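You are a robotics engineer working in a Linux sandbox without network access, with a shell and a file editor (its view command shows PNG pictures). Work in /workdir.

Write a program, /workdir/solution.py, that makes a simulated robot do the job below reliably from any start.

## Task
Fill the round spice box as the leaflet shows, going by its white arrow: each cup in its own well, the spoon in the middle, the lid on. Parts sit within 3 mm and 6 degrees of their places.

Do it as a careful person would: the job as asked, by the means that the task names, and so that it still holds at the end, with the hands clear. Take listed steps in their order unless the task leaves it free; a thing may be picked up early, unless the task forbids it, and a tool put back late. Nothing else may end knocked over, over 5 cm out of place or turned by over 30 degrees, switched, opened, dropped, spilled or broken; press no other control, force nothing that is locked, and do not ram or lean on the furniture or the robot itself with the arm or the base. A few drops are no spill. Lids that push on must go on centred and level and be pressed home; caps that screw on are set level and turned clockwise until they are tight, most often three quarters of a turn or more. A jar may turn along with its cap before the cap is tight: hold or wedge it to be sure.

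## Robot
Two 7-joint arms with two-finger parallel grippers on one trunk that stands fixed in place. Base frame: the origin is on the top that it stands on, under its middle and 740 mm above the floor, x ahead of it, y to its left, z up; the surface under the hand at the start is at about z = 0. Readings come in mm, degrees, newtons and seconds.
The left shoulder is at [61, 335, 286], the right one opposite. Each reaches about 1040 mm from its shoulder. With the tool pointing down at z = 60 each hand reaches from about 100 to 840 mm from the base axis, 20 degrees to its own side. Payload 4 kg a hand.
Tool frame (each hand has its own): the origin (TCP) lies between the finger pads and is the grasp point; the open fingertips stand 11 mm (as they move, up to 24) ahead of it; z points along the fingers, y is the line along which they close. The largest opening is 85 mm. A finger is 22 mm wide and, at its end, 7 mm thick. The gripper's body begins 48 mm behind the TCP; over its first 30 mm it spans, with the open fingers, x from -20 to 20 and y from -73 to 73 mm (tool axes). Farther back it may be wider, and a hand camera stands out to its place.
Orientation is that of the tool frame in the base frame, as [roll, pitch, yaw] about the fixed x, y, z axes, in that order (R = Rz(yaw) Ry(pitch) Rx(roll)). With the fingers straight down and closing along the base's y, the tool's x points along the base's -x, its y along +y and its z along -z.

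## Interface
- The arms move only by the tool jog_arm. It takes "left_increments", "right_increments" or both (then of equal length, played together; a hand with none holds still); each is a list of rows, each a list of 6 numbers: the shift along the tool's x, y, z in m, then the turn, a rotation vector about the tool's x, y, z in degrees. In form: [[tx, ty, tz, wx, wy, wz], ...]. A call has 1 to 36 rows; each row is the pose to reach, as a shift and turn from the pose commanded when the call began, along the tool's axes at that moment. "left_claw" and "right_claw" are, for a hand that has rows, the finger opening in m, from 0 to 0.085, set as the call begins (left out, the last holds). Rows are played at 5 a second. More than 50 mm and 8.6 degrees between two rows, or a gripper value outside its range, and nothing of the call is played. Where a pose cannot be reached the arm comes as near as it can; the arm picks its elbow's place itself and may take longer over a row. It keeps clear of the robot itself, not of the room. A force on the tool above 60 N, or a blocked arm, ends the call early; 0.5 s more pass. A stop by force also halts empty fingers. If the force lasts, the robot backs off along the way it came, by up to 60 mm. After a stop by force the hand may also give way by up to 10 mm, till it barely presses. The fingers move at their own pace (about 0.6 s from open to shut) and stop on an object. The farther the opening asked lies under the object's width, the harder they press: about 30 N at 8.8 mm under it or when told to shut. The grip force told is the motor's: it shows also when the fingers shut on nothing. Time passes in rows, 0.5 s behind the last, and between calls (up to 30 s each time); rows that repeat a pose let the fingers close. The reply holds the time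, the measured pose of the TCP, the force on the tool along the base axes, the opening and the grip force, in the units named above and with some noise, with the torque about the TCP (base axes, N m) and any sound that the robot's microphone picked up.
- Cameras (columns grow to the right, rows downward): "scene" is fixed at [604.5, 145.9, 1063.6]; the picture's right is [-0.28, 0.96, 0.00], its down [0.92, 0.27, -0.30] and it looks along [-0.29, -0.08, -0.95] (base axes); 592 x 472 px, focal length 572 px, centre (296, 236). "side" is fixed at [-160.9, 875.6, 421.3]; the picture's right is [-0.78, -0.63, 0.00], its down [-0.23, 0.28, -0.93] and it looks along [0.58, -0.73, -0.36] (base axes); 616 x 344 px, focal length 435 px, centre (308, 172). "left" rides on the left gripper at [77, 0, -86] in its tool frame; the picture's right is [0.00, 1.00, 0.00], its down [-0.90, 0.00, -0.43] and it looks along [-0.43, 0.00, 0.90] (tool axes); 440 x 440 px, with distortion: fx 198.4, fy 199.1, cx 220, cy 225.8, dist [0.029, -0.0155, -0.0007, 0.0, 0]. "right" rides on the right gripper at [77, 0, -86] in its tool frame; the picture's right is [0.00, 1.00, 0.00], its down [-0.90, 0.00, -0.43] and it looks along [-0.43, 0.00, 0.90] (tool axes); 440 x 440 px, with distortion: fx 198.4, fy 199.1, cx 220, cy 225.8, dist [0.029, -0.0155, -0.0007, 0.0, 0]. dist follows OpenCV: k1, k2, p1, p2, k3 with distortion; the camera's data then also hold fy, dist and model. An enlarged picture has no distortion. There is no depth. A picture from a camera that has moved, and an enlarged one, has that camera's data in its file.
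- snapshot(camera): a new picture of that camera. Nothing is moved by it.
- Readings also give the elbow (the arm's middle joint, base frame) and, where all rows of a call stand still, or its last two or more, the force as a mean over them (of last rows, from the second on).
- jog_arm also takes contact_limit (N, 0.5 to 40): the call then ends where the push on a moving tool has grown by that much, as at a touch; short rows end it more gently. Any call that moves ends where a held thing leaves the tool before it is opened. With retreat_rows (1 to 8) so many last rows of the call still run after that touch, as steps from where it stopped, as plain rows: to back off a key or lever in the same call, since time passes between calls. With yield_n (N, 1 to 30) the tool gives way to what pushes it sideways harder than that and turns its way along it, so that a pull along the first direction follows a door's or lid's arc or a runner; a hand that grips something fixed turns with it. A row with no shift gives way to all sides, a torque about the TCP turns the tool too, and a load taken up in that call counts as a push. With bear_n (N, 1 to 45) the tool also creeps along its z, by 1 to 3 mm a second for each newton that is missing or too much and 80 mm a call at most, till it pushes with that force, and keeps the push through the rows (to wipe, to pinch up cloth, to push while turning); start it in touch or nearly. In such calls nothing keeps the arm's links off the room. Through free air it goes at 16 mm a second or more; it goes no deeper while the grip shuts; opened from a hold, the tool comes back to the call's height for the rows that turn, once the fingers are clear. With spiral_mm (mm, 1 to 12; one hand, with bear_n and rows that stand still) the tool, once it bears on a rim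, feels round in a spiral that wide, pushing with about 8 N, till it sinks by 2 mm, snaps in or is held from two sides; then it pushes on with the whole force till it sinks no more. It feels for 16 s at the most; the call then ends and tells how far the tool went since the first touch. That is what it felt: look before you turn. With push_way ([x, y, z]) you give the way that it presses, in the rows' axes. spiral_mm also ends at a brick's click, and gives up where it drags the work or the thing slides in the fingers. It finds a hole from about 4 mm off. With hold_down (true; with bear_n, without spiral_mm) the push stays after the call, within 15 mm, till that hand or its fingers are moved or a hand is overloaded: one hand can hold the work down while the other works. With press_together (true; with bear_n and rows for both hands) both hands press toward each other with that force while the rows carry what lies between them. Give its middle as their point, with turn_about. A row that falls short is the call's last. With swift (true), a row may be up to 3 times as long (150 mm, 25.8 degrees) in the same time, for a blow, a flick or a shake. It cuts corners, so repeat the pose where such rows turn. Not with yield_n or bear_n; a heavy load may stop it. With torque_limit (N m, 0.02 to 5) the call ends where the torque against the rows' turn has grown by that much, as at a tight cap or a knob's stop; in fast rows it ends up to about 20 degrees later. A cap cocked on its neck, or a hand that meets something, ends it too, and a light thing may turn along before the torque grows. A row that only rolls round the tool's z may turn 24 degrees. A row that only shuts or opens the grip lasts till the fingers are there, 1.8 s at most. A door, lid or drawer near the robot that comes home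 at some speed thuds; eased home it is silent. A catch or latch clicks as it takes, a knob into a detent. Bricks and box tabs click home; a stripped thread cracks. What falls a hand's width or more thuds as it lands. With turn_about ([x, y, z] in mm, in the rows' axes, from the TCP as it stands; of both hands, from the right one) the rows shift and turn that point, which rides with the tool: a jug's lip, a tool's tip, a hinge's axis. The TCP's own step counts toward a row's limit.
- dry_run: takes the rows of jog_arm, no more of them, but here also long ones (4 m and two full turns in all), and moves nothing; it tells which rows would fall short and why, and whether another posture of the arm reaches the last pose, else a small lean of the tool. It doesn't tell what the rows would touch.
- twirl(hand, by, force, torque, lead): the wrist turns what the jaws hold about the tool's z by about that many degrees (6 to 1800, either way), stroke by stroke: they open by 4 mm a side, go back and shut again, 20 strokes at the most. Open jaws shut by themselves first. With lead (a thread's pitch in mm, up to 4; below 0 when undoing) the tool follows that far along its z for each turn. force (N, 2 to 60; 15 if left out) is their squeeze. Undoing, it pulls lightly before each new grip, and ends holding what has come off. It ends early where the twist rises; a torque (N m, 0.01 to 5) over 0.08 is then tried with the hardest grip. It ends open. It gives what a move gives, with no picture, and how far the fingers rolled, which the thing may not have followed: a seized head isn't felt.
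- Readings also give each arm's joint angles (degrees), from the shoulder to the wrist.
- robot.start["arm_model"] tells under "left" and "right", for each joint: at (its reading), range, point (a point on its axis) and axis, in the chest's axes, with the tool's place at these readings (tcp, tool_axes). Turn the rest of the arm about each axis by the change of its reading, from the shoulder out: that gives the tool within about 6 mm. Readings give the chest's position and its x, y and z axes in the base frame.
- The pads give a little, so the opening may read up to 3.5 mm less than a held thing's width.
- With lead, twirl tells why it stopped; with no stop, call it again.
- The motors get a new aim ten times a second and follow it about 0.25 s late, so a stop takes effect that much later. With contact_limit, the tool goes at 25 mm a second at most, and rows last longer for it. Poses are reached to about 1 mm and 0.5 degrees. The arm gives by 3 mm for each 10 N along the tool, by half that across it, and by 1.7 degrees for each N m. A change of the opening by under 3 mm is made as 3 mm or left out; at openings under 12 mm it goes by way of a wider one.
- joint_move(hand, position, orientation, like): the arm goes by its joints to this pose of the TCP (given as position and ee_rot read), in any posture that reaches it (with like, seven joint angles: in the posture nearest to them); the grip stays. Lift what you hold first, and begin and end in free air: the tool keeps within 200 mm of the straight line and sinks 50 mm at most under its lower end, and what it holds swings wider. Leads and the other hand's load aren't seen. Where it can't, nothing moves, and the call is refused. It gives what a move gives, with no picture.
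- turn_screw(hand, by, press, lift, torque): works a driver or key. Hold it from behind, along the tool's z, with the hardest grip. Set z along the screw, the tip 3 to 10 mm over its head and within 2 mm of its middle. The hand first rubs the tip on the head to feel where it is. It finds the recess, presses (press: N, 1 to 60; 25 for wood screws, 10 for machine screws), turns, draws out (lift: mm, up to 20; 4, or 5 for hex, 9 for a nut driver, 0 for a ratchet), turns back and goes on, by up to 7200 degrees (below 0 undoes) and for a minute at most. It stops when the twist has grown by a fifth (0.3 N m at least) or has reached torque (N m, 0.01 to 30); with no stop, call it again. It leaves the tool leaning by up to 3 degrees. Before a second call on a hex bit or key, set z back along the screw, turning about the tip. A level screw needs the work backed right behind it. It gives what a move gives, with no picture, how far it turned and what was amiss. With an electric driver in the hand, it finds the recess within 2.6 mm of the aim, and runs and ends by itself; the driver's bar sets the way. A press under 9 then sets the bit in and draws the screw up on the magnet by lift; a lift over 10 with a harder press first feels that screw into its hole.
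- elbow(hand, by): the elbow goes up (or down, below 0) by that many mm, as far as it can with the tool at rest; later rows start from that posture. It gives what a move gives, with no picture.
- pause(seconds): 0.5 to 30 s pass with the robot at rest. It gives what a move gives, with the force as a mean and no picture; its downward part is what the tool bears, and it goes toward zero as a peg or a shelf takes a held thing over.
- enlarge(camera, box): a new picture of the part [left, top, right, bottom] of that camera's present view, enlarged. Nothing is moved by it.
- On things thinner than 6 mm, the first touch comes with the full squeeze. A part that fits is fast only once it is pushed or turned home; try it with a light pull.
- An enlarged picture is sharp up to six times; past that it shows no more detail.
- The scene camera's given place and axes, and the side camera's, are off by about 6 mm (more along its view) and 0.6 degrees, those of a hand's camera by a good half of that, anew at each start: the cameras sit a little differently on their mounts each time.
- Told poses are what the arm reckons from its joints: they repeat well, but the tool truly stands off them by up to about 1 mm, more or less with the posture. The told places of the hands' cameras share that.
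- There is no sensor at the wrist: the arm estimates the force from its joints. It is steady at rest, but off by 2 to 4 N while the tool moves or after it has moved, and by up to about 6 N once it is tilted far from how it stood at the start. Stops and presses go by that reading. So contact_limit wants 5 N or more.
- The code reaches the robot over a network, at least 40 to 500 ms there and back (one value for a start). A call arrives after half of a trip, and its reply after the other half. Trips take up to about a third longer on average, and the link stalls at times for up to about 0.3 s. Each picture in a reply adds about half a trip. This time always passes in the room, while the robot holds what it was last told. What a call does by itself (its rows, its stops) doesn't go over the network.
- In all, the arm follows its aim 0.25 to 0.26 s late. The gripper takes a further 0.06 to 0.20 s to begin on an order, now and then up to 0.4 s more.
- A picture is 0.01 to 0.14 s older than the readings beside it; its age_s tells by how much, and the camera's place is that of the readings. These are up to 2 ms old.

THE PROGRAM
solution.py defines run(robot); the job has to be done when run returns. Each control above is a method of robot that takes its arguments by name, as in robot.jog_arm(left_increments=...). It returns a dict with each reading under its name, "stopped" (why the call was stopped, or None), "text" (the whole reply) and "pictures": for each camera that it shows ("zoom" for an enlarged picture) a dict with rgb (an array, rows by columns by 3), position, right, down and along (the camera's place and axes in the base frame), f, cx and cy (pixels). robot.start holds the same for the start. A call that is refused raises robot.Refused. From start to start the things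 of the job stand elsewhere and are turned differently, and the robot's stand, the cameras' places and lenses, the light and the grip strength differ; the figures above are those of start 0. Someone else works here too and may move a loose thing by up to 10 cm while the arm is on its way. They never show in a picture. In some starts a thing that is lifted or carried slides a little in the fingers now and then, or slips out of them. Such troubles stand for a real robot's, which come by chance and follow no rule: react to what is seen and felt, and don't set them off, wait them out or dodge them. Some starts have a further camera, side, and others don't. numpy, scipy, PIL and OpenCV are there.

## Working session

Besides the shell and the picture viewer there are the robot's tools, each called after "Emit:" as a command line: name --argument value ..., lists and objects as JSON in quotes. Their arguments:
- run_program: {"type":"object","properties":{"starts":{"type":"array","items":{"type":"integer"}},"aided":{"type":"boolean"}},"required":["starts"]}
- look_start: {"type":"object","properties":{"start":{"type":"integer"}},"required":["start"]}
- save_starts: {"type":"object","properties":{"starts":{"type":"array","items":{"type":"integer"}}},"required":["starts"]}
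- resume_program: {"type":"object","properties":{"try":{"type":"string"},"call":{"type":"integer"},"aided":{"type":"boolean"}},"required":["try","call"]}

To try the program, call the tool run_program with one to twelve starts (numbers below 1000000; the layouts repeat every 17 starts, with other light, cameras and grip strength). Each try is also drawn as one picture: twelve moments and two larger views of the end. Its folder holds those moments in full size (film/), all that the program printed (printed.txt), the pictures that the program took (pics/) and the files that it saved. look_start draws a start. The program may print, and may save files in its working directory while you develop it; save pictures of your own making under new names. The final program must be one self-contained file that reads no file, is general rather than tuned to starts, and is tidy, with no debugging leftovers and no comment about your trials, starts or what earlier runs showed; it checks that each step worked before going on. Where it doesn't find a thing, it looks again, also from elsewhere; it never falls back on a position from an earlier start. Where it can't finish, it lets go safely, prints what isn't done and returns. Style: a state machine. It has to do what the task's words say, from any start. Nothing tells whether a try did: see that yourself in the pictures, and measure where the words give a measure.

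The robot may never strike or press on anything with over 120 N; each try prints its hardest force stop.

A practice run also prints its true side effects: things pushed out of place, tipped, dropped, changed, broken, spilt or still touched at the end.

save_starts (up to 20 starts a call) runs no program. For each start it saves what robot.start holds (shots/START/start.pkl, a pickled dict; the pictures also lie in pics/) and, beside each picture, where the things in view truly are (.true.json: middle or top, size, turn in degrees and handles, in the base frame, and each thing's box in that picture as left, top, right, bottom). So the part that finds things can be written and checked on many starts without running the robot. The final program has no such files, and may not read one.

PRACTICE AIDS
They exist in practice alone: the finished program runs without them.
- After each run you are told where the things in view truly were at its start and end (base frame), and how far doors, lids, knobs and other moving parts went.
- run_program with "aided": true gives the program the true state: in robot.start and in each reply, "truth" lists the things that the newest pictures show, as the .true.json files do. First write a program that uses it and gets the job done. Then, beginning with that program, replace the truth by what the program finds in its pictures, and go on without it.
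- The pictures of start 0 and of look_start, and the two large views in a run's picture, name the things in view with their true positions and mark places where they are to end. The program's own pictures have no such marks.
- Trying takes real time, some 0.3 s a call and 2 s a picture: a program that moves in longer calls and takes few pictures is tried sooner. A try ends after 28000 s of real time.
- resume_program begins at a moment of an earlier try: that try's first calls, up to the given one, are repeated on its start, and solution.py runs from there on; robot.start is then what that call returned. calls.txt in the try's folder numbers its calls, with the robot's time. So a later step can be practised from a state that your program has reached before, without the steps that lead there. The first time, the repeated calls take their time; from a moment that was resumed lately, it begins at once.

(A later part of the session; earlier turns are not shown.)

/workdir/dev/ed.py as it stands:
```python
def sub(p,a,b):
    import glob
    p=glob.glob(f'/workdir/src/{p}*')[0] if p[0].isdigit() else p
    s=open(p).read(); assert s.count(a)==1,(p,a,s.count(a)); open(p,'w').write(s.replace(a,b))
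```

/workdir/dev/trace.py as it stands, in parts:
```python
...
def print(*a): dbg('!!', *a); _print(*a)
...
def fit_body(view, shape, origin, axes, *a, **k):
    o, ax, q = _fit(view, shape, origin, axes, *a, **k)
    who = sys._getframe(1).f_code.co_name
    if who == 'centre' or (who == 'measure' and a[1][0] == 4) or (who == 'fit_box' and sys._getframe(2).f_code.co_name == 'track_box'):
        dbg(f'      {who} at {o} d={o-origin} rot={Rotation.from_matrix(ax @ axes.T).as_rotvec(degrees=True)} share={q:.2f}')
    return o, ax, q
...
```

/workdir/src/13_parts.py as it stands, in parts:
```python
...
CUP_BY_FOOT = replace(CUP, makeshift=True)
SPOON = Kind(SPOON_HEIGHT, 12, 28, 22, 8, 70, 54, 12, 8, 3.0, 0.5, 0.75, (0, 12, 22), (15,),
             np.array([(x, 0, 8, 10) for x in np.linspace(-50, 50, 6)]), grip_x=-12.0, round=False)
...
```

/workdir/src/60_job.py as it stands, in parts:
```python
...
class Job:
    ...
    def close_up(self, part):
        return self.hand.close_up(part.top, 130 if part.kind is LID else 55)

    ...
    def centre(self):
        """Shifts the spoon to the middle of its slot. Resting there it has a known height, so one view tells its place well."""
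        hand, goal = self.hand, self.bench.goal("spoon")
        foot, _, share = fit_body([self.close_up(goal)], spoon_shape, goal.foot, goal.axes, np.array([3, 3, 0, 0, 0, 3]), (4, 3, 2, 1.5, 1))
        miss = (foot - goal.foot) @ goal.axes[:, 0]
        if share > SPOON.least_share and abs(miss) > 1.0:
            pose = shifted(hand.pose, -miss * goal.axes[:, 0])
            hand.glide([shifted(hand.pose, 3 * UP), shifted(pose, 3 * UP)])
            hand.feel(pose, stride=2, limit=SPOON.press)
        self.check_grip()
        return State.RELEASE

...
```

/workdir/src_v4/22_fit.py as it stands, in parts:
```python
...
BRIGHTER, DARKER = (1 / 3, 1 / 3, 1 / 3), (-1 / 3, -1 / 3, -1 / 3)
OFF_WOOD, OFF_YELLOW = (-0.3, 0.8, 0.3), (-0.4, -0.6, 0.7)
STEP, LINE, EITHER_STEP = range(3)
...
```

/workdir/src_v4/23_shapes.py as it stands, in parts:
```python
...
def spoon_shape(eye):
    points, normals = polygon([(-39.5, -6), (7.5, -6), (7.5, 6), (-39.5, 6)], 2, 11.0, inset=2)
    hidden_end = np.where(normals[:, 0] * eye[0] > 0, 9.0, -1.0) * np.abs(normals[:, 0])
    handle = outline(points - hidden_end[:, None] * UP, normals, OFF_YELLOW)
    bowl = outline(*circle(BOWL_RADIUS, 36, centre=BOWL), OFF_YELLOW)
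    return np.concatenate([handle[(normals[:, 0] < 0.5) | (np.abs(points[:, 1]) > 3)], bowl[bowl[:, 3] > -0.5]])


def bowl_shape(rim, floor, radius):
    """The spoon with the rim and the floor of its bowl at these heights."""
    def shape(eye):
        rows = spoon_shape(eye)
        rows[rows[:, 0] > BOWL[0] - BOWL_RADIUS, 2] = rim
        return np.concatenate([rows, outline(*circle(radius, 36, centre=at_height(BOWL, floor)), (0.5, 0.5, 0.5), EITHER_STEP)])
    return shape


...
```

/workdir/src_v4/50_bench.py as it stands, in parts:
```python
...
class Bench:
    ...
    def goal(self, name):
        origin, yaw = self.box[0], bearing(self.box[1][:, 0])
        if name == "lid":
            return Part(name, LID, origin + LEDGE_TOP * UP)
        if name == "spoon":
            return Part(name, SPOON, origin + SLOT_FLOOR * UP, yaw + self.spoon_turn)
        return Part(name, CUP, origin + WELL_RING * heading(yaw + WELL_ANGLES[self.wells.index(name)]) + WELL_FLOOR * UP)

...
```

```bash
cd /workdir; python - <<'EOF'
exec(open('/workdir/dev/ed.py').read())
sub('23', '''def bowl_shape(rim, floor, radius):''', '''def seated_spoon_shape(eye):
    """The spoon against its dark slot, whose lip may hide the end of the handle."""
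    rows = spoon_shape(eye)
    rows[:, 6:9] = OFF_GOLD
    return rows[(rows[:, 0] > -39) | (eye[0] > 0)]


def bowl_shape(rim, floor, radius):''')
sub('22', "OFF_WOOD, OFF_YELLOW = (-0.3, 0.8, 0.3), (-0.4, -0.6, 0.7)", "OFF_WOOD, OFF_YELLOW, OFF_GOLD = (-0.3, 0.8, 0.3), (-0.4, -0.6, 0.7), (-0.4, -0.6, 0.3)")
sub('60', "foot, _, share = fit_body([self.close_up(goal)], spoon_shape, goal.foot, goal.axes, np.array([3, 3, 0, 0, 0, 3]), (4, 3, 2, 1.5, 1))",
 "foot, _, share = fit_body([self.close_up(goal)], seated_spoon_shape, goal.foot, goal.axes,\n                                  np.array([6, 6, 0, 0, 0, 3]), (4, 3, 2, 1.5, 1))")
sub('60', "abs(miss) > 1.0:", "abs(miss) > 0.7:")
sub('13', "54, 12, 8, 3.0, 0.5, 0.75,", "54, 12, 8, 2.5, 0.5, 0.75,")
EOF
cat src/05_const.py >/dev/null; cat src/10_kin.py src/12_room.py src/14_plan.py
```

```text
# ---------------------------------------------------------------- geometry

UP = np.array([0.0, 0.0, 1.0])


def turn(axis, angle):
    """Rotation matrices about one axis, for an angle or an array of angles in degrees."""
    x, y, z = axis
    cross = np.array([[0, -z, y], [z, 0, -x], [-y, x, 0]], float)
    angle = np.radians(np.asarray(angle, float))[..., None, None]
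    return np.eye(3) + np.sin(angle) * cross + (1 - np.cos(angle)) * (cross @ cross)


def turn_z(angle):
    return turn((0, 0, 1), angle)


def turn_y(angle):
    return turn((0, 1, 0), angle)


def apply(rotation, vector):
    return np.einsum("...ij,...j->...i", rotation, vector)


def transposed(rotation):
    return np.swapaxes(rotation, -1, -2)


def length(vector):
    return np.linalg.norm(vector, axis=-1)


def wrapped(angle, period=360.0):
    return (angle + period / 2) % period - period / 2


def heading(angle):
    """Level unit vectors at these angles from the base's x."""
    angle = np.radians(angle)
    return np.stack([np.cos(angle), np.sin(angle), np.zeros_like(angle)], -1)


def bearing(vector):
    return np.degrees(np.arctan2(vector[..., 1], vector[..., 0]))


def at_height(point, z):
    point = np.array(point, float)
    point[..., 2] = z
    return point


def tool_axes(yaw, lean=0.0):
    """Tool pointing down with its camera on the side `yaw`; a lean swings the camera over the TCP."""
    return turn_z(yaw) @ turn_y(-np.asarray(lean, float)) @ np.diag([1.0, -1.0, -1.0])


class Arm:
    """Kinematics of one arm, for whole arrays of postures (degrees) at once."""

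    def __init__(self, model, chest, chest_axes):
        frame = np.array(chest_axes, float).T
        self.limits = np.array(model["range"], float)
        self.zero = np.array(model["at"], float)
        self.points = np.array(model["point"]) @ frame.T + chest
        self.axes = np.array(model["axis"]) @ frame.T
        self.axes /= length(self.axes)[:, None]
        self.tcp = frame @ model["tcp"] + chest
        self.tool = Rotation.from_matrix(frame @ np.array(model["tool_axes"]).T).as_matrix()
        self.tcp, self.tool, self.points, self.axes = self.forward(np.zeros(7))
        self.zero = np.zeros(7)
        self.signs = np.sign(self.axes[np.arange(7), [2, 1, 2, 1, 2, 1, 2]])
        self.base = at_height(self.points[0], 0.0)

    def forward(self, joints):
        """TCP, tool axes, and each joint's point and axis."""
        rotation = np.broadcast_to(np.eye(3), joints.shape[:-1] + (3, 3))
        shift = np.zeros(joints.shape[:-1] + (3,))
        points, axes = [], []
        for i in range(7):
            points.append(rotation @ self.points[i] + shift)
            axes.append(rotation @ self.axes[i])
            rotation = rotation @ turn(self.axes[i], joints[..., i] - self.zero[i])
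            shift = points[-1] - rotation @ self.points[i]
        return rotation @ self.tcp + shift, rotation @ self.tool, np.stack(points, -2), np.stack(axes, -2)

    def follow(self, joints, tcp, tool, rounds=2):
        """The posture reached by the least joint motion toward a nearby pose, and how far it misses."""
        for done in range(rounds + 1):
            now, now_tool, points, axes = self.forward(joints)
            twist = np.cross(transposed(now_tool), transposed(tool)).sum(-2) / 2
            error = np.concatenate([(tcp - now) / 1000, twist], -1)
            if done == rounds:
                return joints, 1000 * length(error[..., :3]) + 200 * length(now_tool - tool).max(-1)
            moves = np.concatenate([np.cross(axes, now[..., None, :] - points) / 1000, axes], -1)
            weights = np.linalg.solve(transposed(moves) @ moves + 1e-4 * np.eye(6), error[..., None])
            joints = joints + np.degrees(np.clip((moves @ weights)[..., 0], -0.5, 0.5))

    def posture(self, tcp, tool, swivel, flip):
        """Joint angles for a pose, with the elbow swung `swivel` from upright and the wrist bent to the side `flip`."""
        shoulder, elbow, wrist = self.points[[1, 3, 5], 2]
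        upper, fore, hand = elbow - shoulder, wrist - elbow, self.tcp[2] - wrist
        span = tcp - hand * tool[..., 2] - at_height(self.base, shoulder)
        reach = length(span)[..., None]
        along = span / reach
        raised = UP - along[..., 2:] * along
        raised /= length(raised)[..., None] + 1e-9
        swivel = np.radians(swivel)[..., None]
        outward = np.cos(swivel) * raised + np.sin(swivel) * np.cross(along, raised)
        cosine = np.clip((upper ** 2 + reach ** 2 - fore ** 2) / (2 * upper * reach), -1, 1)
        first = cosine * along + np.sqrt(1 - cosine ** 2) * outward
        back = wrapped(bearing(first) - bearing(span))
        leans_back = np.abs(back) > 110
        q1 = wrapped(bearing(first) + 180 * leans_back)
        q2 = np.degrees(np.arccos(first[..., 2])) * np.where(leans_back, -1, 1)
        frame = turn_z(q1) @ turn_y(q2)
        second = apply(transposed(frame), span - upper * first)
        q3, q4 = bearing(second), np.degrees(np.arccos(np.clip(second[..., 2] / length(second), -1, 1)))
        rest = transposed(frame @ turn_z(q3) @ turn_y(q4)) @ tool @ self.tool.T
        q5, q6 = bearing(rest[..., 2] * np.asarray(flip)[..., None]), flip * np.degrees(np.arccos(np.clip(rest[..., 2, 2], -1, 1)))
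        q7 = bearing((transposed(turn_z(q5) @ turn_y(q6)) @ rest)[..., 0])
        return self.follow(np.stack([q1, q2, q3, q4, q5, q6, q7], -1) * self.signs, tcp, tool, rounds=3)

    def slack(self, joints):
        """Degrees left to the nearest joint limit."""
        return np.minimum(joints - self.limits[:, 0], self.limits[:, 1] - joints).min(-1)


# ---------------------------------------------------------------- bodies and obstacles

def finger_tip(width):
    """How far the fingertips stand ahead of the TCP at this opening."""
    return min(24.0, np.sqrt(57.0 ** 2 - (width / 2 - 5.0) ** 2) - 32.0)


def hand_parts(width):
    """The hand as convex parts, each an array of balls (x, y, z, radius) in the tool frame."""
    tip, half = finger_tip(width), width / 2
    parts = []
    for side in (-1, 1):
        parts.append([(x, side * (half + y), tip - 2, 2) for x in (-9, 0, 9) for y in (2, 5)]
                     + [(x, side * (half + 7), tip - z, 6) for x in (-6, 6) for z in (12, 22, 32)])
        parts.append([(x, side * (half + y), tip - 47, 11) for x in (-8, 8) for y in (10, 22)]
                     + [(0, side * (half + 22 + k * (36 - half)), tip - 47 - k * (39 + tip), 16) for k in (0.3, 0.65, 1)])
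    parts.append([(0, y, -68, 22) for y in (-22, 0, 22)])
    parts.append([(-44, y, z, 16) for y in (-8, 8) for z in (-90, -112)])
    parts.append([(80, 0, -100, 23), (55, 0, -113, 10)])
    parts.append([(57, y, -150, 26) for y in (-26, 0, 26)])
    parts.append([(0, 0, z, radius) for z, radius in ((-120, 42), (-150, 42), (-185, 44), (-220, 48), (-260, 52))])
    return [np.array(part, float) for part in parts]


def placed(balls, origin, axes):
    """Balls given in a frame, for an array of poses of that frame."""
    centres = balls[:, :3] @ transposed(axes) + origin[..., None, :]
    return np.concatenate([centres, np.broadcast_to(balls[:, 3:], centres.shape[:-1] + (1,))], -1)


def link_balls(points):
    """Balls along the upper arm (the first six) and the forearm."""
    shoulder, elbow, wrist = (points[..., i, None, :] for i in (1, 3, 5))
    upper = shoulder + np.linspace(0, 1, 7)[:-1, None] * (elbow - shoulder)
    fore = elbow + np.linspace(0, 1, 6)[:, None] * (wrist - elbow)
    centres = np.concatenate([upper, fore], -2)
    radii = np.array([72, 68, 52, 50, 52, 66, 70, 62, 48, 46, 56, 60], float)
    return np.concatenate([centres, np.broadcast_to(radii[:, None], centres.shape[:-1] + (1,))], -1)


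def drum(centre, axis, radius, height):
    return "drum", (centre, axis, radius, height)


def column(foot, radius, top):
    return drum(at_height(foot, 0.0), UP, radius, 2 * top)


def block(centre, axes, half_size):
    return "block", (np.array(centre, float), axes, np.array(half_size, float))


def rod(start, end, radius):
    return "rod", (np.array(start, float), np.array(end, float), radius)


def wall(normal, offset):
    return "wall", (np.array(normal, float), offset)


def gripper_blocks(tcp, axes, width):
    """The fingers and the palm, as they stand in the way of the hand's own camera."""
    pieces = ((12, 4, 20, 21), (14, 8, 32, 18), (20, 17, 62, 26))
    return [block(tcp - 70 * axes[:, 2], axes, (20, 75, 24))] + [
        block(tcp + axes @ (0, side * (width / 2 + y), finger_tip(width) - back), axes, (x, y + 0.7, z))
        for side in (-1, 1) for x, y, back, z in pieces]


def distance_to(obstacle, points):
    kind, shape = obstacle
    if kind == "wall":
        return shape[1] - points @ shape[0]
    if kind == "rod":
        start, end, radius = shape
        share = np.clip((points - start) @ (end - start) / max(length(end - start) ** 2, 1e-9), 0, 1)
        return length(points - start - share[..., None] * (end - start)) - radius
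    if kind == "drum":
        centre, axis, radius, height = shape
        along = (points - centre) @ axis
        beyond = np.stack([length(points - centre - along[..., None] * axis) - radius, np.abs(along) - height / 2], -1)
    else:
        beyond = np.abs((points - shape[0]) @ shape[1]) - shape[2]
    return length(np.maximum(beyond, 0)) + np.minimum(beyond.max(-1), 0)


def gaps(obstacles, balls, horizon=30.0):
    """For each set of balls, its gap to each obstacle, up to the horizon."""
    sets = balls.reshape(-1, *balls.shape[-2:])
    result = np.full((len(sets), len(obstacles) + 1), horizon)
    for first in range(0, sets.shape[1], 6):
        group = sets[:, first:first + 6]
        middle = group[..., :3].mean(1)
        size = (length(group[..., :3] - middle[:, None]) + group[..., 3]).max(1)
        for i, obstacle in enumerate(obstacles):
            near = np.flatnonzero(distance_to(obstacle, middle) - size < horizon)
            if len(near):
                gap = (distance_to(obstacle, group[near, :, :3]) - group[near, :, 3]).min(1)
                result[near, i] = np.minimum(result[near, i], gap)
    return result.reshape(balls.shape[:-2] + (-1,))


def crowding(gap):
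    """A cost that grows as the gaps along the last axis close, and soars once one is shut."""
    return (40 * np.exp(-np.maximum(gap, 0) / 5) + np.where(gap < 0, BLOCKED - 50 * gap, 0)).sum(-1)


BLOCKED = 1000.0
TABLE = wall(-UP, 0.0)
MAST_BALLS = [np.array(balls, float) for balls in ([(0, 0, 45, 50), (0, 0, 60, 50)], [(-95, 0, 104, 30), (45, 0, 104, 30)],
                                                   [(0, 0, 110, 26), (-245, 0, 1000, 26)])]
MAST = [column((0, 0, 0), 56, 75), block((-28, 0, 104), np.eye(3), (97, 36, 23)), rod((0, 0, 110), (-245, 0, 1000), 28)]


# ---------------------------------------------------------------- motion planning

def spread(start, end, count):
    """Evenly spaced steps from start to end, along a new next-to-last axis."""
    return start[..., None, :] + np.linspace(0, 1, count)[:, None] * (end - start)[..., None, :]


def through(corners, count):
    """Steps along straight pieces through the corners (next-to-last axis), the first corner left out."""
    steps = spread(corners[..., :-1, :], corners[..., 1:, :], count + 1)[..., 1:, :]
    return steps.reshape(corners.shape[:-2] + (-1, corners.shape[-1]))


def pose_axes(pose):
    """A pose is (x, y, z, yaw, lean)."""
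    return tool_axes(pose[..., 3], pose[..., 4])


def shifted(pose, shift):
    return pose + np.concatenate([shift, np.zeros(np.shape(shift)[:-1] + (2,))], -1)


class Planner:
    """Finds clear postures and paths for one arm among given obstacles."""

    def __init__(self, arm, obstacles):
        self.arm, self.obstacles, self.pillar = arm, obstacles, column(arm.base, 54, 230)
        self.random = np.random.default_rng()

    def hand_cost(self, poses, width):
        """Crowding of the hand alone along paths of poses."""
        balls = placed(np.concatenate(hand_parts(width)), poses[..., :3], pose_axes(poses))
        return crowding(gaps(self.obstacles + [self.pillar], balls).min(-2))

    def arm_cost(self, joints, width, load=None):
        """Crowding of the arm, with the hand's load, along paths of postures, and nearness to the joint limits."""
        tcp, tool, points, _ = self.arm.forward(joints)
        hand, links = placed(np.concatenate(hand_parts(width)), tcp, tool), link_balls(points)
        if load is not None:
            hand = np.concatenate([hand, placed(load, tcp, tool)], -2)
        outer = np.concatenate([hand, links[..., 9:, :]], -2)
        upper = links[..., None, :4, :]
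        own = (length(outer[..., -15:, None, :3] - upper[..., :3]) - outer[..., -15:, None, 3] - upper[..., 3]).min((-1, -2))
        gap = np.concatenate([gaps(self.obstacles, np.concatenate([links[..., 1:, :], hand], -2)),
                              gaps([self.pillar, rod(*self.arm.points[[1, 1]], 70)], outer),
                              own[..., None]], -1)
        slack = self.arm.slack(joints).min(-1)
        return crowding(gap.min(-2)) + crowding(slack[..., None] - 3)

    def postures(self, poses, width):
        """For each usable way to hold each pose: the pose's index, the joint angles and a cost."""
        index, swivel, flip = (a.ravel() for a in np.meshgrid(np.arange(len(poses)), (0, -20, 20, -45, 45), (1, -1)))
        joints, miss = self.arm.posture(poses[index, :3], pose_axes(poses[index]), swivel, flip)
        usable = (miss < 0.5) & (self.arm.slack(joints) > 4) & (np.abs(joints[:, 3]) > 22)
        index, swivel, joints = index[usable], swivel[usable], joints[usable]
        if not len(index):
            return index, joints, np.zeros(0)
        cost = self.arm_cost(joints[:, None], width) + 0.15 * np.abs(swivel) + 10 * np.exp(-np.abs(joints[:, 5]) / 12)
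        order = np.argsort(cost)[:np.sum(cost < BLOCKED)]
        return index[order], joints[order], cost[order]

    def track(self, joints, poses):
        """The postures that the arm takes along paths of poses, and a cost for falling short or whipping round."""
        taken, worst, axes = [joints], 0, pose_axes(poses)
        for k in range(poses.shape[-2]):
            joints, miss = self.arm.follow(joints, poses[..., k, :3], axes[..., k, :, :])
            worst = np.maximum(worst, miss)
            taken.append(joints)
        taken = np.stack(taken, -2)
        travel = np.abs(np.diff(taken, axis=-2))
        stretched = np.abs(taken[..., 3]).min(-1) < 18
        whipping = np.maximum(travel[..., :6].max((-1, -2)) - 12, 0)
        return taken, BLOCKED * ((worst > 2.0) | stretched) + 0.03 * travel.sum((-1, -2)) + 4 * whipping

    def search(self, start, end, scatter, cost_of, good=60.0):
        """Corners of the cheapest path found from start to end: straight if that is good, else by two detour points."""
        best = spread(start, end, 4)
        best_cost = cost_of(best[None])[0]
        if best_cost < good:
            return best[[0, 3]], best_cost
        for scale in (0.5, 1.0, 1.5, 1.0, 0.6, 1.5, 1.0, 0.5):
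            tries = np.repeat(best[None], 90, 0)
            noise = self.random.normal(size=(90, 3, len(start))) * scatter * scale * self.random.random((90, 1, 1))
            tries[:, 1:3] += noise[:, :2] + noise[:, 2:]
            costs = cost_of(tries)
            if costs.min() < best_cost:
                best, best_cost = tries[costs.argmin()], costs.min()
            if best_cost < 2 * good:
                break
        return best, best_cost

    def joint_path(self, start, end, width):
        """Postures to pass through with the empty hand, or None."""
        ends = self.arm_cost(np.array([start, end])[:, None], width)

        def cost_of(corners):
            steps = through(corners, 10)
            if ends[0] >= BLOCKED:
                steps = steps[:, 4:]
            return self.arm_cost(steps, width) - ends[ends < BLOCKED].sum() + 0.02 * np.abs(np.diff(corners, axis=1)).sum((1, 2))

        corners, cost = self.search(start, end, np.array([25, 20, 20, 20, 15, 20, 15.0]), cost_of, good=25.0)
        return corners[1:] if cost + ends[ends < BLOCKED].sum() < BLOCKED else None

    def carry_cost(self, joints, corners, part, drop, steps=24):
        """Cost of carrying a part through the corners and of lowering it by `drop` at the last one."""
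        taken, cost = self.track(joints, through(corners, steps // (corners.shape[1] - 1)))
        cost = cost + self.arm_cost(taken[:, 1:], part.kind.width, part.kind.load(corners[0, 0, 4]))
        last = corners[:, -1]
        taken, lowering = self.track(taken[:, -1], spread(last, shifted(last, -drop * UP), 4)[:, 1:])
        return cost + lowering + self.arm_cost(taken, part.kind.release)

    def carry(self, joints, starts, costs, part, goal):
        """The best way to bring a part over its goal from any of the lifted starts: index, corners and cost.

        A spoon that lies on its side or face down is tipped on the way, so far that it will fall over when it is let go.
        """
        kind, lean = part.kind, part.kind.rest_lean or starts[0, 4]
        drop, any_yaw = kind.carry_height - goal.foot[2], kind.round or kind.rest_lean
        if any_yaw:
            yaws = np.arange(0.0, 360.0, 12.0)
        else:
            yaws = np.unique(np.round(wrapped(starts[:, 3] + goal.yaw - part.yaw), 2))
        ends = goal.grasps(yaws, lean)
        end_costs = self.hand_cost(spread(ends, shifted(ends, drop * UP), 3), kind.release)
        reached = np.isin(np.arange(len(ends)), self.postures(ends, kind.release)[0])
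        pairs = []
        for i, start in enumerate(starts):
            swing = wrapped(bearing(goal.foot - self.arm.base) - bearing(start[:3] - self.arm.base))
            for j in np.flatnonzero(reached & (end_costs < BLOCKED)):
                if any_yaw or abs(wrapped(yaws[j] - start[3] - goal.yaw + part.yaw)) < 0.1:
                    for roll in wrapped(yaws[j] - start[3] - swing) + np.array([-360, 0, 360]):
                        if abs(roll) < 300:
                            pairs.append((costs[i] + end_costs[j] + 0.06 * abs(roll), i, j, start[3] + swing + roll))
        if not pairs:
            return 0, None, np.inf
        pairs = np.array(sorted(pairs))
        pairs = pairs[np.unique(np.linspace(0, 1, 130) ** 2.5 * (len(pairs) - 1) // 1 + np.arange(130)).astype(int) % len(pairs)]
        index = pairs[:, 1].astype(int)
        ends = shifted(ends[pairs[:, 2].astype(int)], drop * UP)
        ends[:, 3] = pairs[:, 3]
        corners = np.stack([starts[index], ends], 1)
        totals = costs[index] + self.carry_cost(joints[index], corners, part, drop)
        order = np.argsort(totals)
        best = index[order[0]], corners[order[0]], totals[order[0]]
        for k in order[[0, len(order) // 8, len(order) // 3]] if best[2] >= BLOCKED else ():
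            def cost_of(tries):
                tries[..., 2] = np.maximum(tries[..., 2], corners[k, :, 2].min())
                return self.carry_cost(np.repeat(joints[index[k]][None], len(tries), 0), tries, part, drop)

            found, cost = self.search(*corners[k], np.array([70, 70, 60, 30, 0.0]), cost_of, good=80.0)
            if cost + costs[index[k]] < best[2]:
                best = index[k], found, cost + costs[index[k]]
            if best[2] < BLOCKED:
                break
        return best

    def skirt(self, joints, corners, cost, part, goal, hazard):
        """A way with the same ends that passes over less, if there is one. `hazard` rates the ground under given points."""
        middle, half = corners[[0, -1], :2].mean(0), 200 + length((corners[-1] - corners[0])[:2]) / 2
        ticks = np.arange(-half, half + 10, 5.0)
        ground = hazard(np.stack([*np.meshgrid(middle[0] + ticks, middle[1] + ticks, indexing="ij"), np.zeros((len(ticks),) * 2)], -1))

        def exposure(starts, ends):
            cells = np.clip((spread(starts, ends, 40) - middle + half) / 5 + 0.5, 0, len(ticks) - 1).astype(int)
            return length(ends - starts) * (0.08 + ground[cells[..., 0], cells[..., 1]].mean(-1)) + 4

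        best = cost + exposure(corners[:-1, :2], corners[1:, :2]).sum(), corners
        for _ in range(6):
            nodes = np.concatenate([corners[[0, -1], :2], middle + self.random.uniform(-half, half, (160, 2))])
            totals, before = dijkstra(exposure(nodes[:, None], nodes[None]), indices=1, return_predecessors=True)
            path = [0]
            while path[-1] != 1:
                path.append(before[path[-1]])
            gone = np.cumsum(np.append(0, length(np.diff(nodes[path], axis=0)) + 1e-6))
            way = np.column_stack([nodes[path], corners[0, 2:] + np.outer(gone / gone[-1], (corners[-1] - corners[0])[2:])])
            if totals[0] < best[0]:
                total = totals[0] + self.carry_cost(joints[None], way[None], part, part.kind.carry_height - goal.foot[2], 48)[0]
                best = min(best, (total, way), key=lambda option: option[0])
        return best[1]

    def lengthwise(self, joints, corners, part, goal, sides):
        """A way with the same ends that brings a long part in lengthwise from one of these bearings, if there is one."""
        start, end, ways = corners[0], corners[-1], []
        for side in sides:
            swing = wrapped(2 * (side - goal.yaw)) / 2
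            inner = replace(goal, foot=at_height(goal.foot, part.kind.carry_height), yaw=goal.yaw + swing).grasps(end[3:4] + swing, end[4])[0]
            ways.append([start, shifted(inner, (BOX_RADIUS + 40) * heading(side)), inner, end])
        ways = np.array(ways)
        costs = length(ways[:, 1] - start) + self.carry_cost(np.array([joints] * len(ways)), ways, part, part.kind.carry_height - goal.foot[2])
        return ways[costs.argmin()] if costs.min() < BLOCKED else corners

    def pick(self, part, goal, lean, posture, shunned):
        """The best grasp at this lean, for an arm now in this posture, from which the part can be brought to its goal, or None."""
        kind = part.kind
        grasps = part.grasps(part.grasp_yaws(), lean)
        grasps = grasps[(np.abs(grasps[:, 4]) < 70) & (np.abs(wrapped(grasps[:, 3:4] - np.array(shunned))) > 15).all(1)]
        hovers = shifted(grasps, -kind.hover * pose_axes(grasps)[..., 2])
        crowded = self.hand_cost(spread(hovers, grasps, 4), part.opening) if len(grasps) else np.zeros(0)
        clear = crowded < BLOCKED
        grasps, hovers, crowded = grasps[clear], hovers[clear], crowded[clear]
        index, joints, _ = self.postures(hovers, part.opening) if clear.any() else ((), None, None)
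        if not len(index):
            return None
        grasps, hovers, crowded = grasps[index], hovers[index], crowded[index]
        taken, costs = self.track(joints, spread(hovers, grasps, 5)[:, 1:])
        costs = costs + self.arm_cost(taken, part.opening) + 0.7 * part.skew(grasps[:, 3]) ** 2
        costs = costs + 0.1 * np.abs(joints[:, 2]) + 0.03 * np.abs(joints - posture).sum(-1)
        lifts = np.stack([part.lifts(grasps[:, 3], lean, backward) for backward in (False, True)])
        count = 2 + int(abs(part.pitch) / 10)
        tracks = [self.track(taken[:, -1], through(lift, count)) for lift in lifts]
        at_pillar, *resting = gaps([self.pillar, *self.obstacles], placed(kind.balls, part.foot, part.axes))
        rising = Planner(self.arm, [obstacle for obstacle, gap in zip(self.obstacles, resting) if gap > 2])
        load = kind.load(lean) - (0, 0, 0, max(2 - at_pillar, 0))
        lifting = np.array([cost + rising.arm_cost(path[:, count:], kind.width, load) + 10 * backward
                            for backward, (path, cost) in enumerate(tracks)])
        way, rows = lifting.argmin(0), np.arange(len(costs))
        lifts, costs = lifts[way, rows], costs + lifting[way, rows]
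        lifted = np.array([path[:, -1] for path, _ in tracks])[way, rows]
        order = np.argsort(costs)
        order = order[costs[order] < BLOCKED]
        order = order[np.sort(np.unique(index[order] * 2 + (joints[order, 5] > 0), return_index=True)[1])][:16]
        if not len(order):
            return None
        best, _, cost = self.carry(lifted[order], lifts[order, -1], costs[order], part, goal)
        k = order[best]
        return Pick(part, lean, joints[k], hovers[k], grasps[k], bool(way[k]), crowded[k], cost) if cost < BLOCKED else None
```

```bash
cd /workdir; cat src/20_view.py src/50_bench.py
```

```text
# ---------------------------------------------------------------- pictures

class View:
    """One picture with its camera.

    `mount` corrects the told camera by a shift and a turn in its own axes; `blocking` are obstacles in its way.
    """

    def __init__(self, picture, mount=(0,) * 6, blocking=()):
        self.image = np.asarray(picture["rgb"], np.float32)
        self.told_position = np.array(picture["position"], float)
        self.told_axes = Rotation.from_matrix(np.array([picture[k] for k in ("right", "down", "along")]).T).as_matrix()
        self.focal = np.array([picture["f"], picture.get("fy", picture["f"])], float)
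        self.centre = np.array([picture["cx"], picture["cy"]], float)
        self.distortion = np.array(picture.get("dist", np.zeros(5)), float)
        self.size = np.array(self.image.shape[1::-1])
        self.blocking = list(blocking)
        self.remount(mount)

    def remount(self, mount):
        self.mount = mount
        self.position = self.told_position + self.told_axes @ np.asarray(mount[:3], float)
        self.axes = self.told_axes @ Rotation.from_rotvec(mount[3:], degrees=True).as_matrix()

    def carried(self, origin, axes):
        """This camera, once the frame that it is given in has moved to this pose."""
        view = copy(self)
        view.told_position, view.told_axes = origin + axes @ self.told_position, axes @ self.told_axes
        view.remount(self.mount)
        return view

    def window(self, point, radius):
        """The square of the picture that shows this far round a point."""
        half = np.clip(radius / self.grain(point), 20, self.size.min() / 2 - 1)
        middle = np.clip(self.project(point), half, self.size - half)
        return [int(pixel) for pixel in (*(middle - half), *(middle + half))]

    def project(self, points):
        local = (np.asarray(points, float) - self.position) @ self.axes
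        x, y = np.moveaxis(local[..., :2] / np.maximum(local[..., 2:], 1e-3), -1, 0)
        k1, k2, p1, p2, k3 = self.distortion
        r = np.minimum(x * x + y * y, 3.0)
        gain = 1 + r * (k1 + r * (k2 + r * k3))
        bent = [x * gain + 2 * p1 * x * y + p2 * (r + 2 * x * x), y * gain + p1 * (r + 2 * y * y) + 2 * p2 * x * y]
        return np.stack(bent, -1) * self.focal + self.centre

    def rays(self, pixels):
        pixels = np.asarray(pixels, float)
        flat = cv2.undistortPoints(((pixels - self.centre) / self.focal).reshape(-1, 1, 2), np.eye(3), self.distortion)
        return np.concatenate([flat.reshape(pixels.shape), np.ones(pixels.shape[:-1] + (1,))], -1) @ self.axes.T

    def on_level(self, pixels, z):
        rays = self.rays(pixels)
        return self.position + rays * (z - self.position[2]) / np.minimum(rays[..., 2:], -1e-3)

    def shows(self, points, border=2):
        pixels = self.project(points)
        return ((pixels > border) & (pixels < self.size - border)).all(-1)

    def colours(self, points, image=None):
        """The picture's colours where these points appear."""
        image = self.image if image is None else image
        pixels = np.clip(self.project(points) - 0.5, -5, self.size + 5).astype(np.float32)
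        count = pixels.size // 2
        table = np.resize(pixels, (-(-count // 1024), 1024, 2))
        found = cv2.remap(image, table, None, cv2.INTER_LINEAR, borderMode=cv2.BORDER_REPLICATE)
        return found.reshape((-1,) + image.shape[2:])[:count].reshape(pixels.shape[:-1] + image.shape[2:])

    def grain(self, points):
        """Millimetres per pixel at these points."""
        return (np.asarray(points) - self.position) @ self.axes[:, 2] / self.focal[0]


# ---------------------------------------------------------------- what is known of the table

SCAN_RADIUS = 140.0


class Bench:
    """The table and the things on it, as last seen."""

    def __init__(self, rig):
        self.rig = rig
        self.box = self.leaflet = None            # each an origin and axes
        self.leaflet_seen_closely = False
        self.wells = self.spoon_turn = None       # as read from the leaflet
        self.loose, self.seated = {}, []
        self.first_places = {}                    # of the parts that were never lost
        self.last_places = {}                     # of the parts that were lost
        self.scanned = {}                         # the places scanned for each part that fell
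        self.mirages, self.clutter = [], np.zeros((0, 3))
        self.table = np.concatenate([circle(210, 12, centre=hand.arm.base)[0][:, :2] for hand in rig.hands.values()])
        x, y = np.meshgrid(*(np.arange(low, high, 30.0) for low, high in WORK_AREA.T))
        self.cells = np.column_stack([x.ravel(), y.ravel(), np.zeros(x.size)])
        self.times_seen, self.bare = np.zeros(len(self.cells)), np.zeros(len(self.cells), bool)

    def left_to_do(self):
        return [name for name in (*(self.wells or SPICES), "spoon", "lid") if name not in self.seated]

    def goal(self, name):
        origin, yaw = self.box[0], bearing(self.box[1][:, 0])
        if name == "lid":
            return Part(name, LID, origin + LEDGE_TOP * UP)
        if name == "spoon":
            return Part(name, SPOON, origin + SLOT_FLOOR * UP, yaw + self.spoon_turn)
        return Part(name, CUP, origin + WELL_RING * heading(yaw + WELL_ANGLES[self.wells.index(name)]) + WELL_FLOOR * UP)

    def filled(self):
        return [self.wells.index(name) for name in self.seated if name in SPICES]

    def contents(self):
        """The parts in the box, as obstacles."""
        return [obstacle for name in self.seated for obstacle in self.goal(name).obstacles()]

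    def edges(self):
        """The table's outline as rows of outward normal and offset. It takes in the room round the things as they were laid out."""
        feet = [*self.first_places.values(), *(pose[0] for pose in (self.box, self.leaflet) if pose)]
        points = np.concatenate([self.table] + [circle(150, 8, centre=foot)[0][:, :2] for foot in feet])
        return ConvexHull(points).equations * (1, 1, -1)

    def on_table(self, points, margin=0.0):
        edges = self.edges()
        return (points[..., :2] @ edges[:, :2].T < edges[:, 2] - margin).all(-1)

    def unexplained(self, points):
        """Those of the points that lie on the table and away from the box and the loose parts."""
        keep = self.on_table(points)
        for foot, radius in [(part.foot, 150 if part.kind is LID else 70) for part in self.loose.values()] + ([(self.box[0], 160)] if self.box else []):
            keep &= length((points - foot)[:, :2]) > radius
        return points[keep]

    def obstacles(self, but=None):
        """All that an arm has to keep clear of. Beyond the table's edges, except behind the robot, there may be walls."""
        found = [TABLE, *MAST, *self.neighbours(but)] + [wall((x, y, 0), offset) for x, y, offset in self.edges() if x > -0.5]
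        found += [column(point, 18, 60) for point in self.unexplained(self.clutter)]
        if self.box:
            found += [column(self.box[0], BOX_RADIUS, LEDGE_TOP), column(self.box[0], PLATEAU_RADIUS, BOX_TOP - 1)]
        if self.leaflet:
            origin, axes = self.leaflet
            return found + [block(origin + SHEET_HEIGHT / 2 * axes[:, 1], axes, (SHEET_WIDTH / 2 + 8, SHEET_HEIGHT / 2 + 5, 12))]
        return found + [block((850, 0, 0), np.eye(3), (500, 1000, 270))]

    def look(self, hand=None, wanted=None, picture=None):
        """Takes in a wide view and gives the names of the parts that it shows."""
        view = self.rig.survey(hand, picture)
        if not view.useful:
            return []
        if hand:
            hand.table_tone = view.table_tone
        self.note_leaflet(view, hand)
        points = np.concatenate([self.table, table_points(view)])
        self.table = cv2.approxPolyDP(cv2.convexHull(np.float32(points)), 6, True)[:, 0]
        self.note_box(view, hand)
        self.times_seen += view.covers(self.cells)
        around = self.cells[:, None] + np.concatenate([circle(radius, 10)[0] for radius in (20, 45)])
        self.bare = np.where(view.sees(around).all(1), table_like(view.colours(around, view.tones)).all(1), self.bare)
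        shown = self.note_parts(view, hand, wanted)
        if not hand:
            self.clutter = self.unexplained(find_clutter(view))
        return shown

    def note_leaflet(self, view, hand):
        if not self.wells or (hand and not self.leaflet_seen_closely):
            found = find_leaflet(view)
            if found and found[2] > 0.45:
                if hand or not self.leaflet:
                    self.leaflet, self.leaflet_seen_closely = found[:2], hand is not None
                if not self.wells:
                    self.wells, self.spoon_turn = read_panel(view, *found[:2]) or (None, None)
        if self.leaflet:
            corners = np.array([(x * SHEET_WIDTH / 2, y * SHEET_HEIGHT, 0) for x in np.linspace(-1, 1, 5) for y in (0, 0.5, 1)])
            view.blank(np.column_stack([self.leaflet[0] + corners @ self.leaflet[1].T, np.full(len(corners), 4.0)]))

    def note_box(self, view, hand):
        found = find_box(view, self.filled(), self.contents(), self.box)
        if found and found[2] > 0.5:
            if not self.box or length((found[0] - self.box[0])[:2]) > (7 if hand else 45) or length(found[1] - self.box[1]).max() > 0.1:
                self.box = at_height(found[0], 0), found[1]

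    def track_box(self, view, obstacles):
        """Measures the box near where it is thought to be; True if it is there."""
        origin, axes, share = fit_box(view, self.filled(), *self.box, np.array([6, 6, 0.5, 0, 0, 3]), (8, 6, 4, 3, 2, 1.5),
                                      obstacles + self.contents(), 40)
        if share > 0.45:
            self.box = at_height(origin, 0), axes
        return share > 0.45

    def credit(self, part):
        """How far a sighting is to be believed at this place."""
        others = [other.foot for other in self.loose.values() if other.name != part.name and other.kind is CUP]
        if not self.on_table(part.foot) or (part.name == WHITE and any(length(part.foot - foot) < 44 for foot in others)):
            return 0.0
        in_box = self.box and length((part.foot - self.box[0])[:2]) < BOX_RADIUS
        return 0.65 ** (bool(in_box) + sum(name == part.name and length(foot - part.foot) < 25 for name, foot in self.mirages))

    def note_parts(self, view, hand, wanted):
        names = sorted(self.left_to_do(), key=lambda name: name == WHITE)
        found, shown = find_parts(view, names), []
        if wanted in self.last_places:
            found += [option for z in (2.0, 20.0, 38.0) for option in find_parts(view, [wanted], z)]
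        for name in names:
            options = sorted(((score * self.credit(part), part) for score, part in found if part.name == name), key=lambda o: -o[0])
            options, known = [part for score, part in options if score > LIKELY], self.loose.get(name)
            near = [part for part in options if known and length((part.foot - known.foot)[:2]) < 45]
            if near or (options and (not known or (view.covers(known.foot) and not (known.share and name in self.scanned)))):
                shown.append(name)
                stands = near and known.share and (known.pitch or length((near[0].foot - known.foot)[:2]) < 20)
                if not near or (hand and not stands):
                    self.loose[name] = (near or options)[0]
                if name not in self.last_places:
                    self.first_places.setdefault(name, self.loose[name].foot)
        return shown

    def neighbours(self, name):
        """All other parts, as obstacles."""
        return self.contents() + [obstacle for other, part in self.loose.items() if other != name for obstacle in part.obstacles()]

    def note_fallen(self, name, place, views, table_tone):
        """Seeks a part that has fallen near this place, however it lies, in views from several sides."""
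        self.scanned[name].append(place)
        steps, others = np.arange(-SCAN_RADIUS, SCAN_RADIUS, 4.0), self.neighbours(name)
        spots = place + [(x, y, 0) for x in steps for y in steps if np.hypot(x, y) < SCAN_RADIUS]
        if name == "lid":
            part = find_fallen_lid(views, spots, self.box[0])
        elif name == "spoon":
            part = find_fallen_spoon(views, spots, table_tone, others)
        else:
            middles = (spots[:, None] + np.arange(19, 62, 8)[:, None] * UP).reshape(-1, 3)
            solids = [TABLE, column(self.box[0], BOX_RADIUS, WELL_FLOOR + 4), *others]
            room = np.min([distance_to(solid, middles) for solid in solids], 0)
            part = find_bare_cup(views, name, middles[(room > 13) & (room < 33)], table_tone, others)
            part = max(part, part.reversed(), key=lambda part: openness(views, part, table_tone, others))
        if part.share > part.kind.least_share:
            self.loose[name] = part

    def hazard(self, points):
        """How bad it is to carry a cup over these points: if it slips there, it may topple off what lies below."""
        def room(obstacles, z):
            return np.min([distance_to(obstacle, at_height(points, z)) for obstacle in obstacles], 0)

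        over_part = np.exp(-np.maximum(room([*self.neighbours(None), *MAST], 12) - CUP_RADIUS, 0) / 4)
        over_box = length(points - self.box[0]) < BOX_RADIUS + CUP_RADIUS
        hemmed = (room(self.obstacles()[1:], 70) < 28) | (room(self.obstacles()[1:], 170) < 75) | ~self.on_table(points, 60)
        for hand in self.rig.hands.values():
            hemmed |= length(points - hand.arm.base) < 170
        return over_part + 0.25 * over_box + 3 * hemmed

    def resting_places(self, part):
        """Free places on the bare table, near a part, where it could be set down."""
        cells = self.cells[self.bare]
        room = np.min([distance_to(obstacle, cells + 10 * UP) for obstacle in self.obstacles(part.name)[1:]], 0)
        for hand in self.rig.hands.values():
            room = np.minimum(room, length(cells - hand.arm.base) - 130)
        room -= length(part.kind.balls[:, :2]).max()
        costs = (length(cells - part.foot) - 4 * np.minimum(room, 110))[room > 55]
        feet = at_height(cells[room > 55][np.argsort(costs)[:25:8]], part.kind.rest_height)
        return [Part(part.name, part.kind, foot, part.yaw) for foot in feet]

    def lose(self, name, place):
        """Forgets where a part is; it was last near this place."""
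        self.loose.pop(name, None)
        self.first_places.pop(name, None)
        self.last_places[name] = at_height(place, 0)
        self.times_seen[:] = 0

    def note_fall(self, name, place):
        self.lose(name, place)
        self.scanned[name] = []

    def doubt(self, name):
        """Forgets a sighting that a close look did not bear out."""
        part = self.loose.pop(name)
        self.mirages.append((name, part.foot))
        if part.pitch:
            self.note_fall(name, part.middle)
        elif name not in self.last_places:
            self.lose(name, part.foot)

    def open_cells(self):
        """Which cells of the table a part can get to."""
        solid = MAST + [column(hand.arm.base, 60, 230) for hand in self.rig.hands.values()]
        if self.leaflet:
            yaw = bearing(self.leaflet[1][:, 1])
            solid.append(block(self.leaflet[0] + 280 * heading(yaw), turn_z(yaw), (300, SHEET_WIDTH / 2 + 60, 300)))
        return self.on_table(self.cells, 30) & np.all([distance_to(obstacle, self.cells + 40 * UP) > 15 for obstacle in solid], 0)

    def next_scan(self, name):
        """Where to scan for a fallen part: first where it fell, then the nearest ground that is neither bare nor scanned."""
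        place, done = self.last_places[name], self.scanned[name]
        if done:
            cells = self.cells[self.open_cells() & ~self.bare & (length(self.cells[:, None] - done).min(1) > SCAN_RADIUS - 25)]
            weights = np.exp(-length(cells - place) / 100)
            if len(cells):
                place = cells[((length(cells[:, None] - cells) < SCAN_RADIUS - 25) @ weights).argmax()]
        return place

    def likely_places(self, name, random):
        """Points to look at for a thing, drawn by how likely it is to be there and how seldom they were seen."""
        if name == "leaflet" and self.leaflet:
            return self.leaflet[0] + circle(PANEL_RADIUS + 20, 12, 20.0, PANEL)[0] @ self.leaflet[1].T
        tops, usable = at_height(self.cells, CUP_HEIGHT + 8), self.open_cells()
        known = np.array([part.foot for part in self.loose.values()] or [self.cells[usable].mean(0)])
        weights = 0.02 * np.exp(-length(self.cells[:, None] - known).min(1) / 100)
        if name in self.last_places:
            weights += np.exp(-length(self.cells - self.last_places[name]) / 50)
        weights *= usable * 0.05 ** np.minimum(self.times_seen, 4)
        return tops[random.choice(len(tops), 100, p=weights / weights.sum())]
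```

```bash
cd /workdir; cat src/*.py > /tmp/all.py; python - <<'EOF'
import ast,re,collections
src=open('/tmp/all.py').read(); t=ast.parse(src)
loads=collections.Counter()
for n in ast.walk(t):
    if isinstance(n,ast.Name) and isinstance(n.ctx,ast.Load): loads[n.id]+=1
    if isinstance(n,ast.Attribute) and isinstance(n.ctx,ast.Load): loads[n.attr]+=1
    if isinstance(n,ast.keyword) and n.arg: loads['kw:'+n.arg]+=1
defs=set()
for n in ast.walk(t):
    if isinstance(n,(ast.FunctionDef,ast.ClassDef)): defs.add(n.name)
    if isinstance(n,ast.Name) and isinstance(n.ctx,ast.Store): defs.add(n.id)
    if isinstance(n,ast.Attribute) and isinstance(n.ctx,ast.Store): defs.add(n.attr)
    if isinstance(n,(ast.Import,ast.ImportFrom)):
        for a in n.names: defs.add(a.asname or a.name)
print('unused',sorted(d for d in defs if not loads[d]))
# unused locals / args per function
for f in ast.walk(t):
    if isinstance(f,ast.FunctionDef):
        l={n.id for n in ast.walk(f) if isinstance(n,ast.Name) and isinstance(n.ctx,ast.Load)}
        s={n.id for n in ast.walk(f) if isinstance(n,ast.Name) and isinstance(n.ctx,ast.Store)}|{a.arg for a in f.args.args}
        u=s-l-{'_','self'}
        if u: print(f.name,u)
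L=[len(x) for x in src.splitlines()]
print({w:sum(l>w for l in L) for w in (120,130,135,140,150)},len(L))
EOF
awk 'length>130{print FILENAME":"FNR": "length}' src/*.py | wc -l; python -c "import black" 2>&1 | tail -1
```

```text
unused ['_', 'align', 'approach', 'finish', 'give_up', 'inspect', 'recover', 'scan', 'seat', 'verify']
cup_shape {'eye'}
panel_shape {'eye'}
{120: 102, 130: 41, 135: 23, 140: 10, 150: 2} 2282
41
ModuleNotFoundError: No module named 'black'
```

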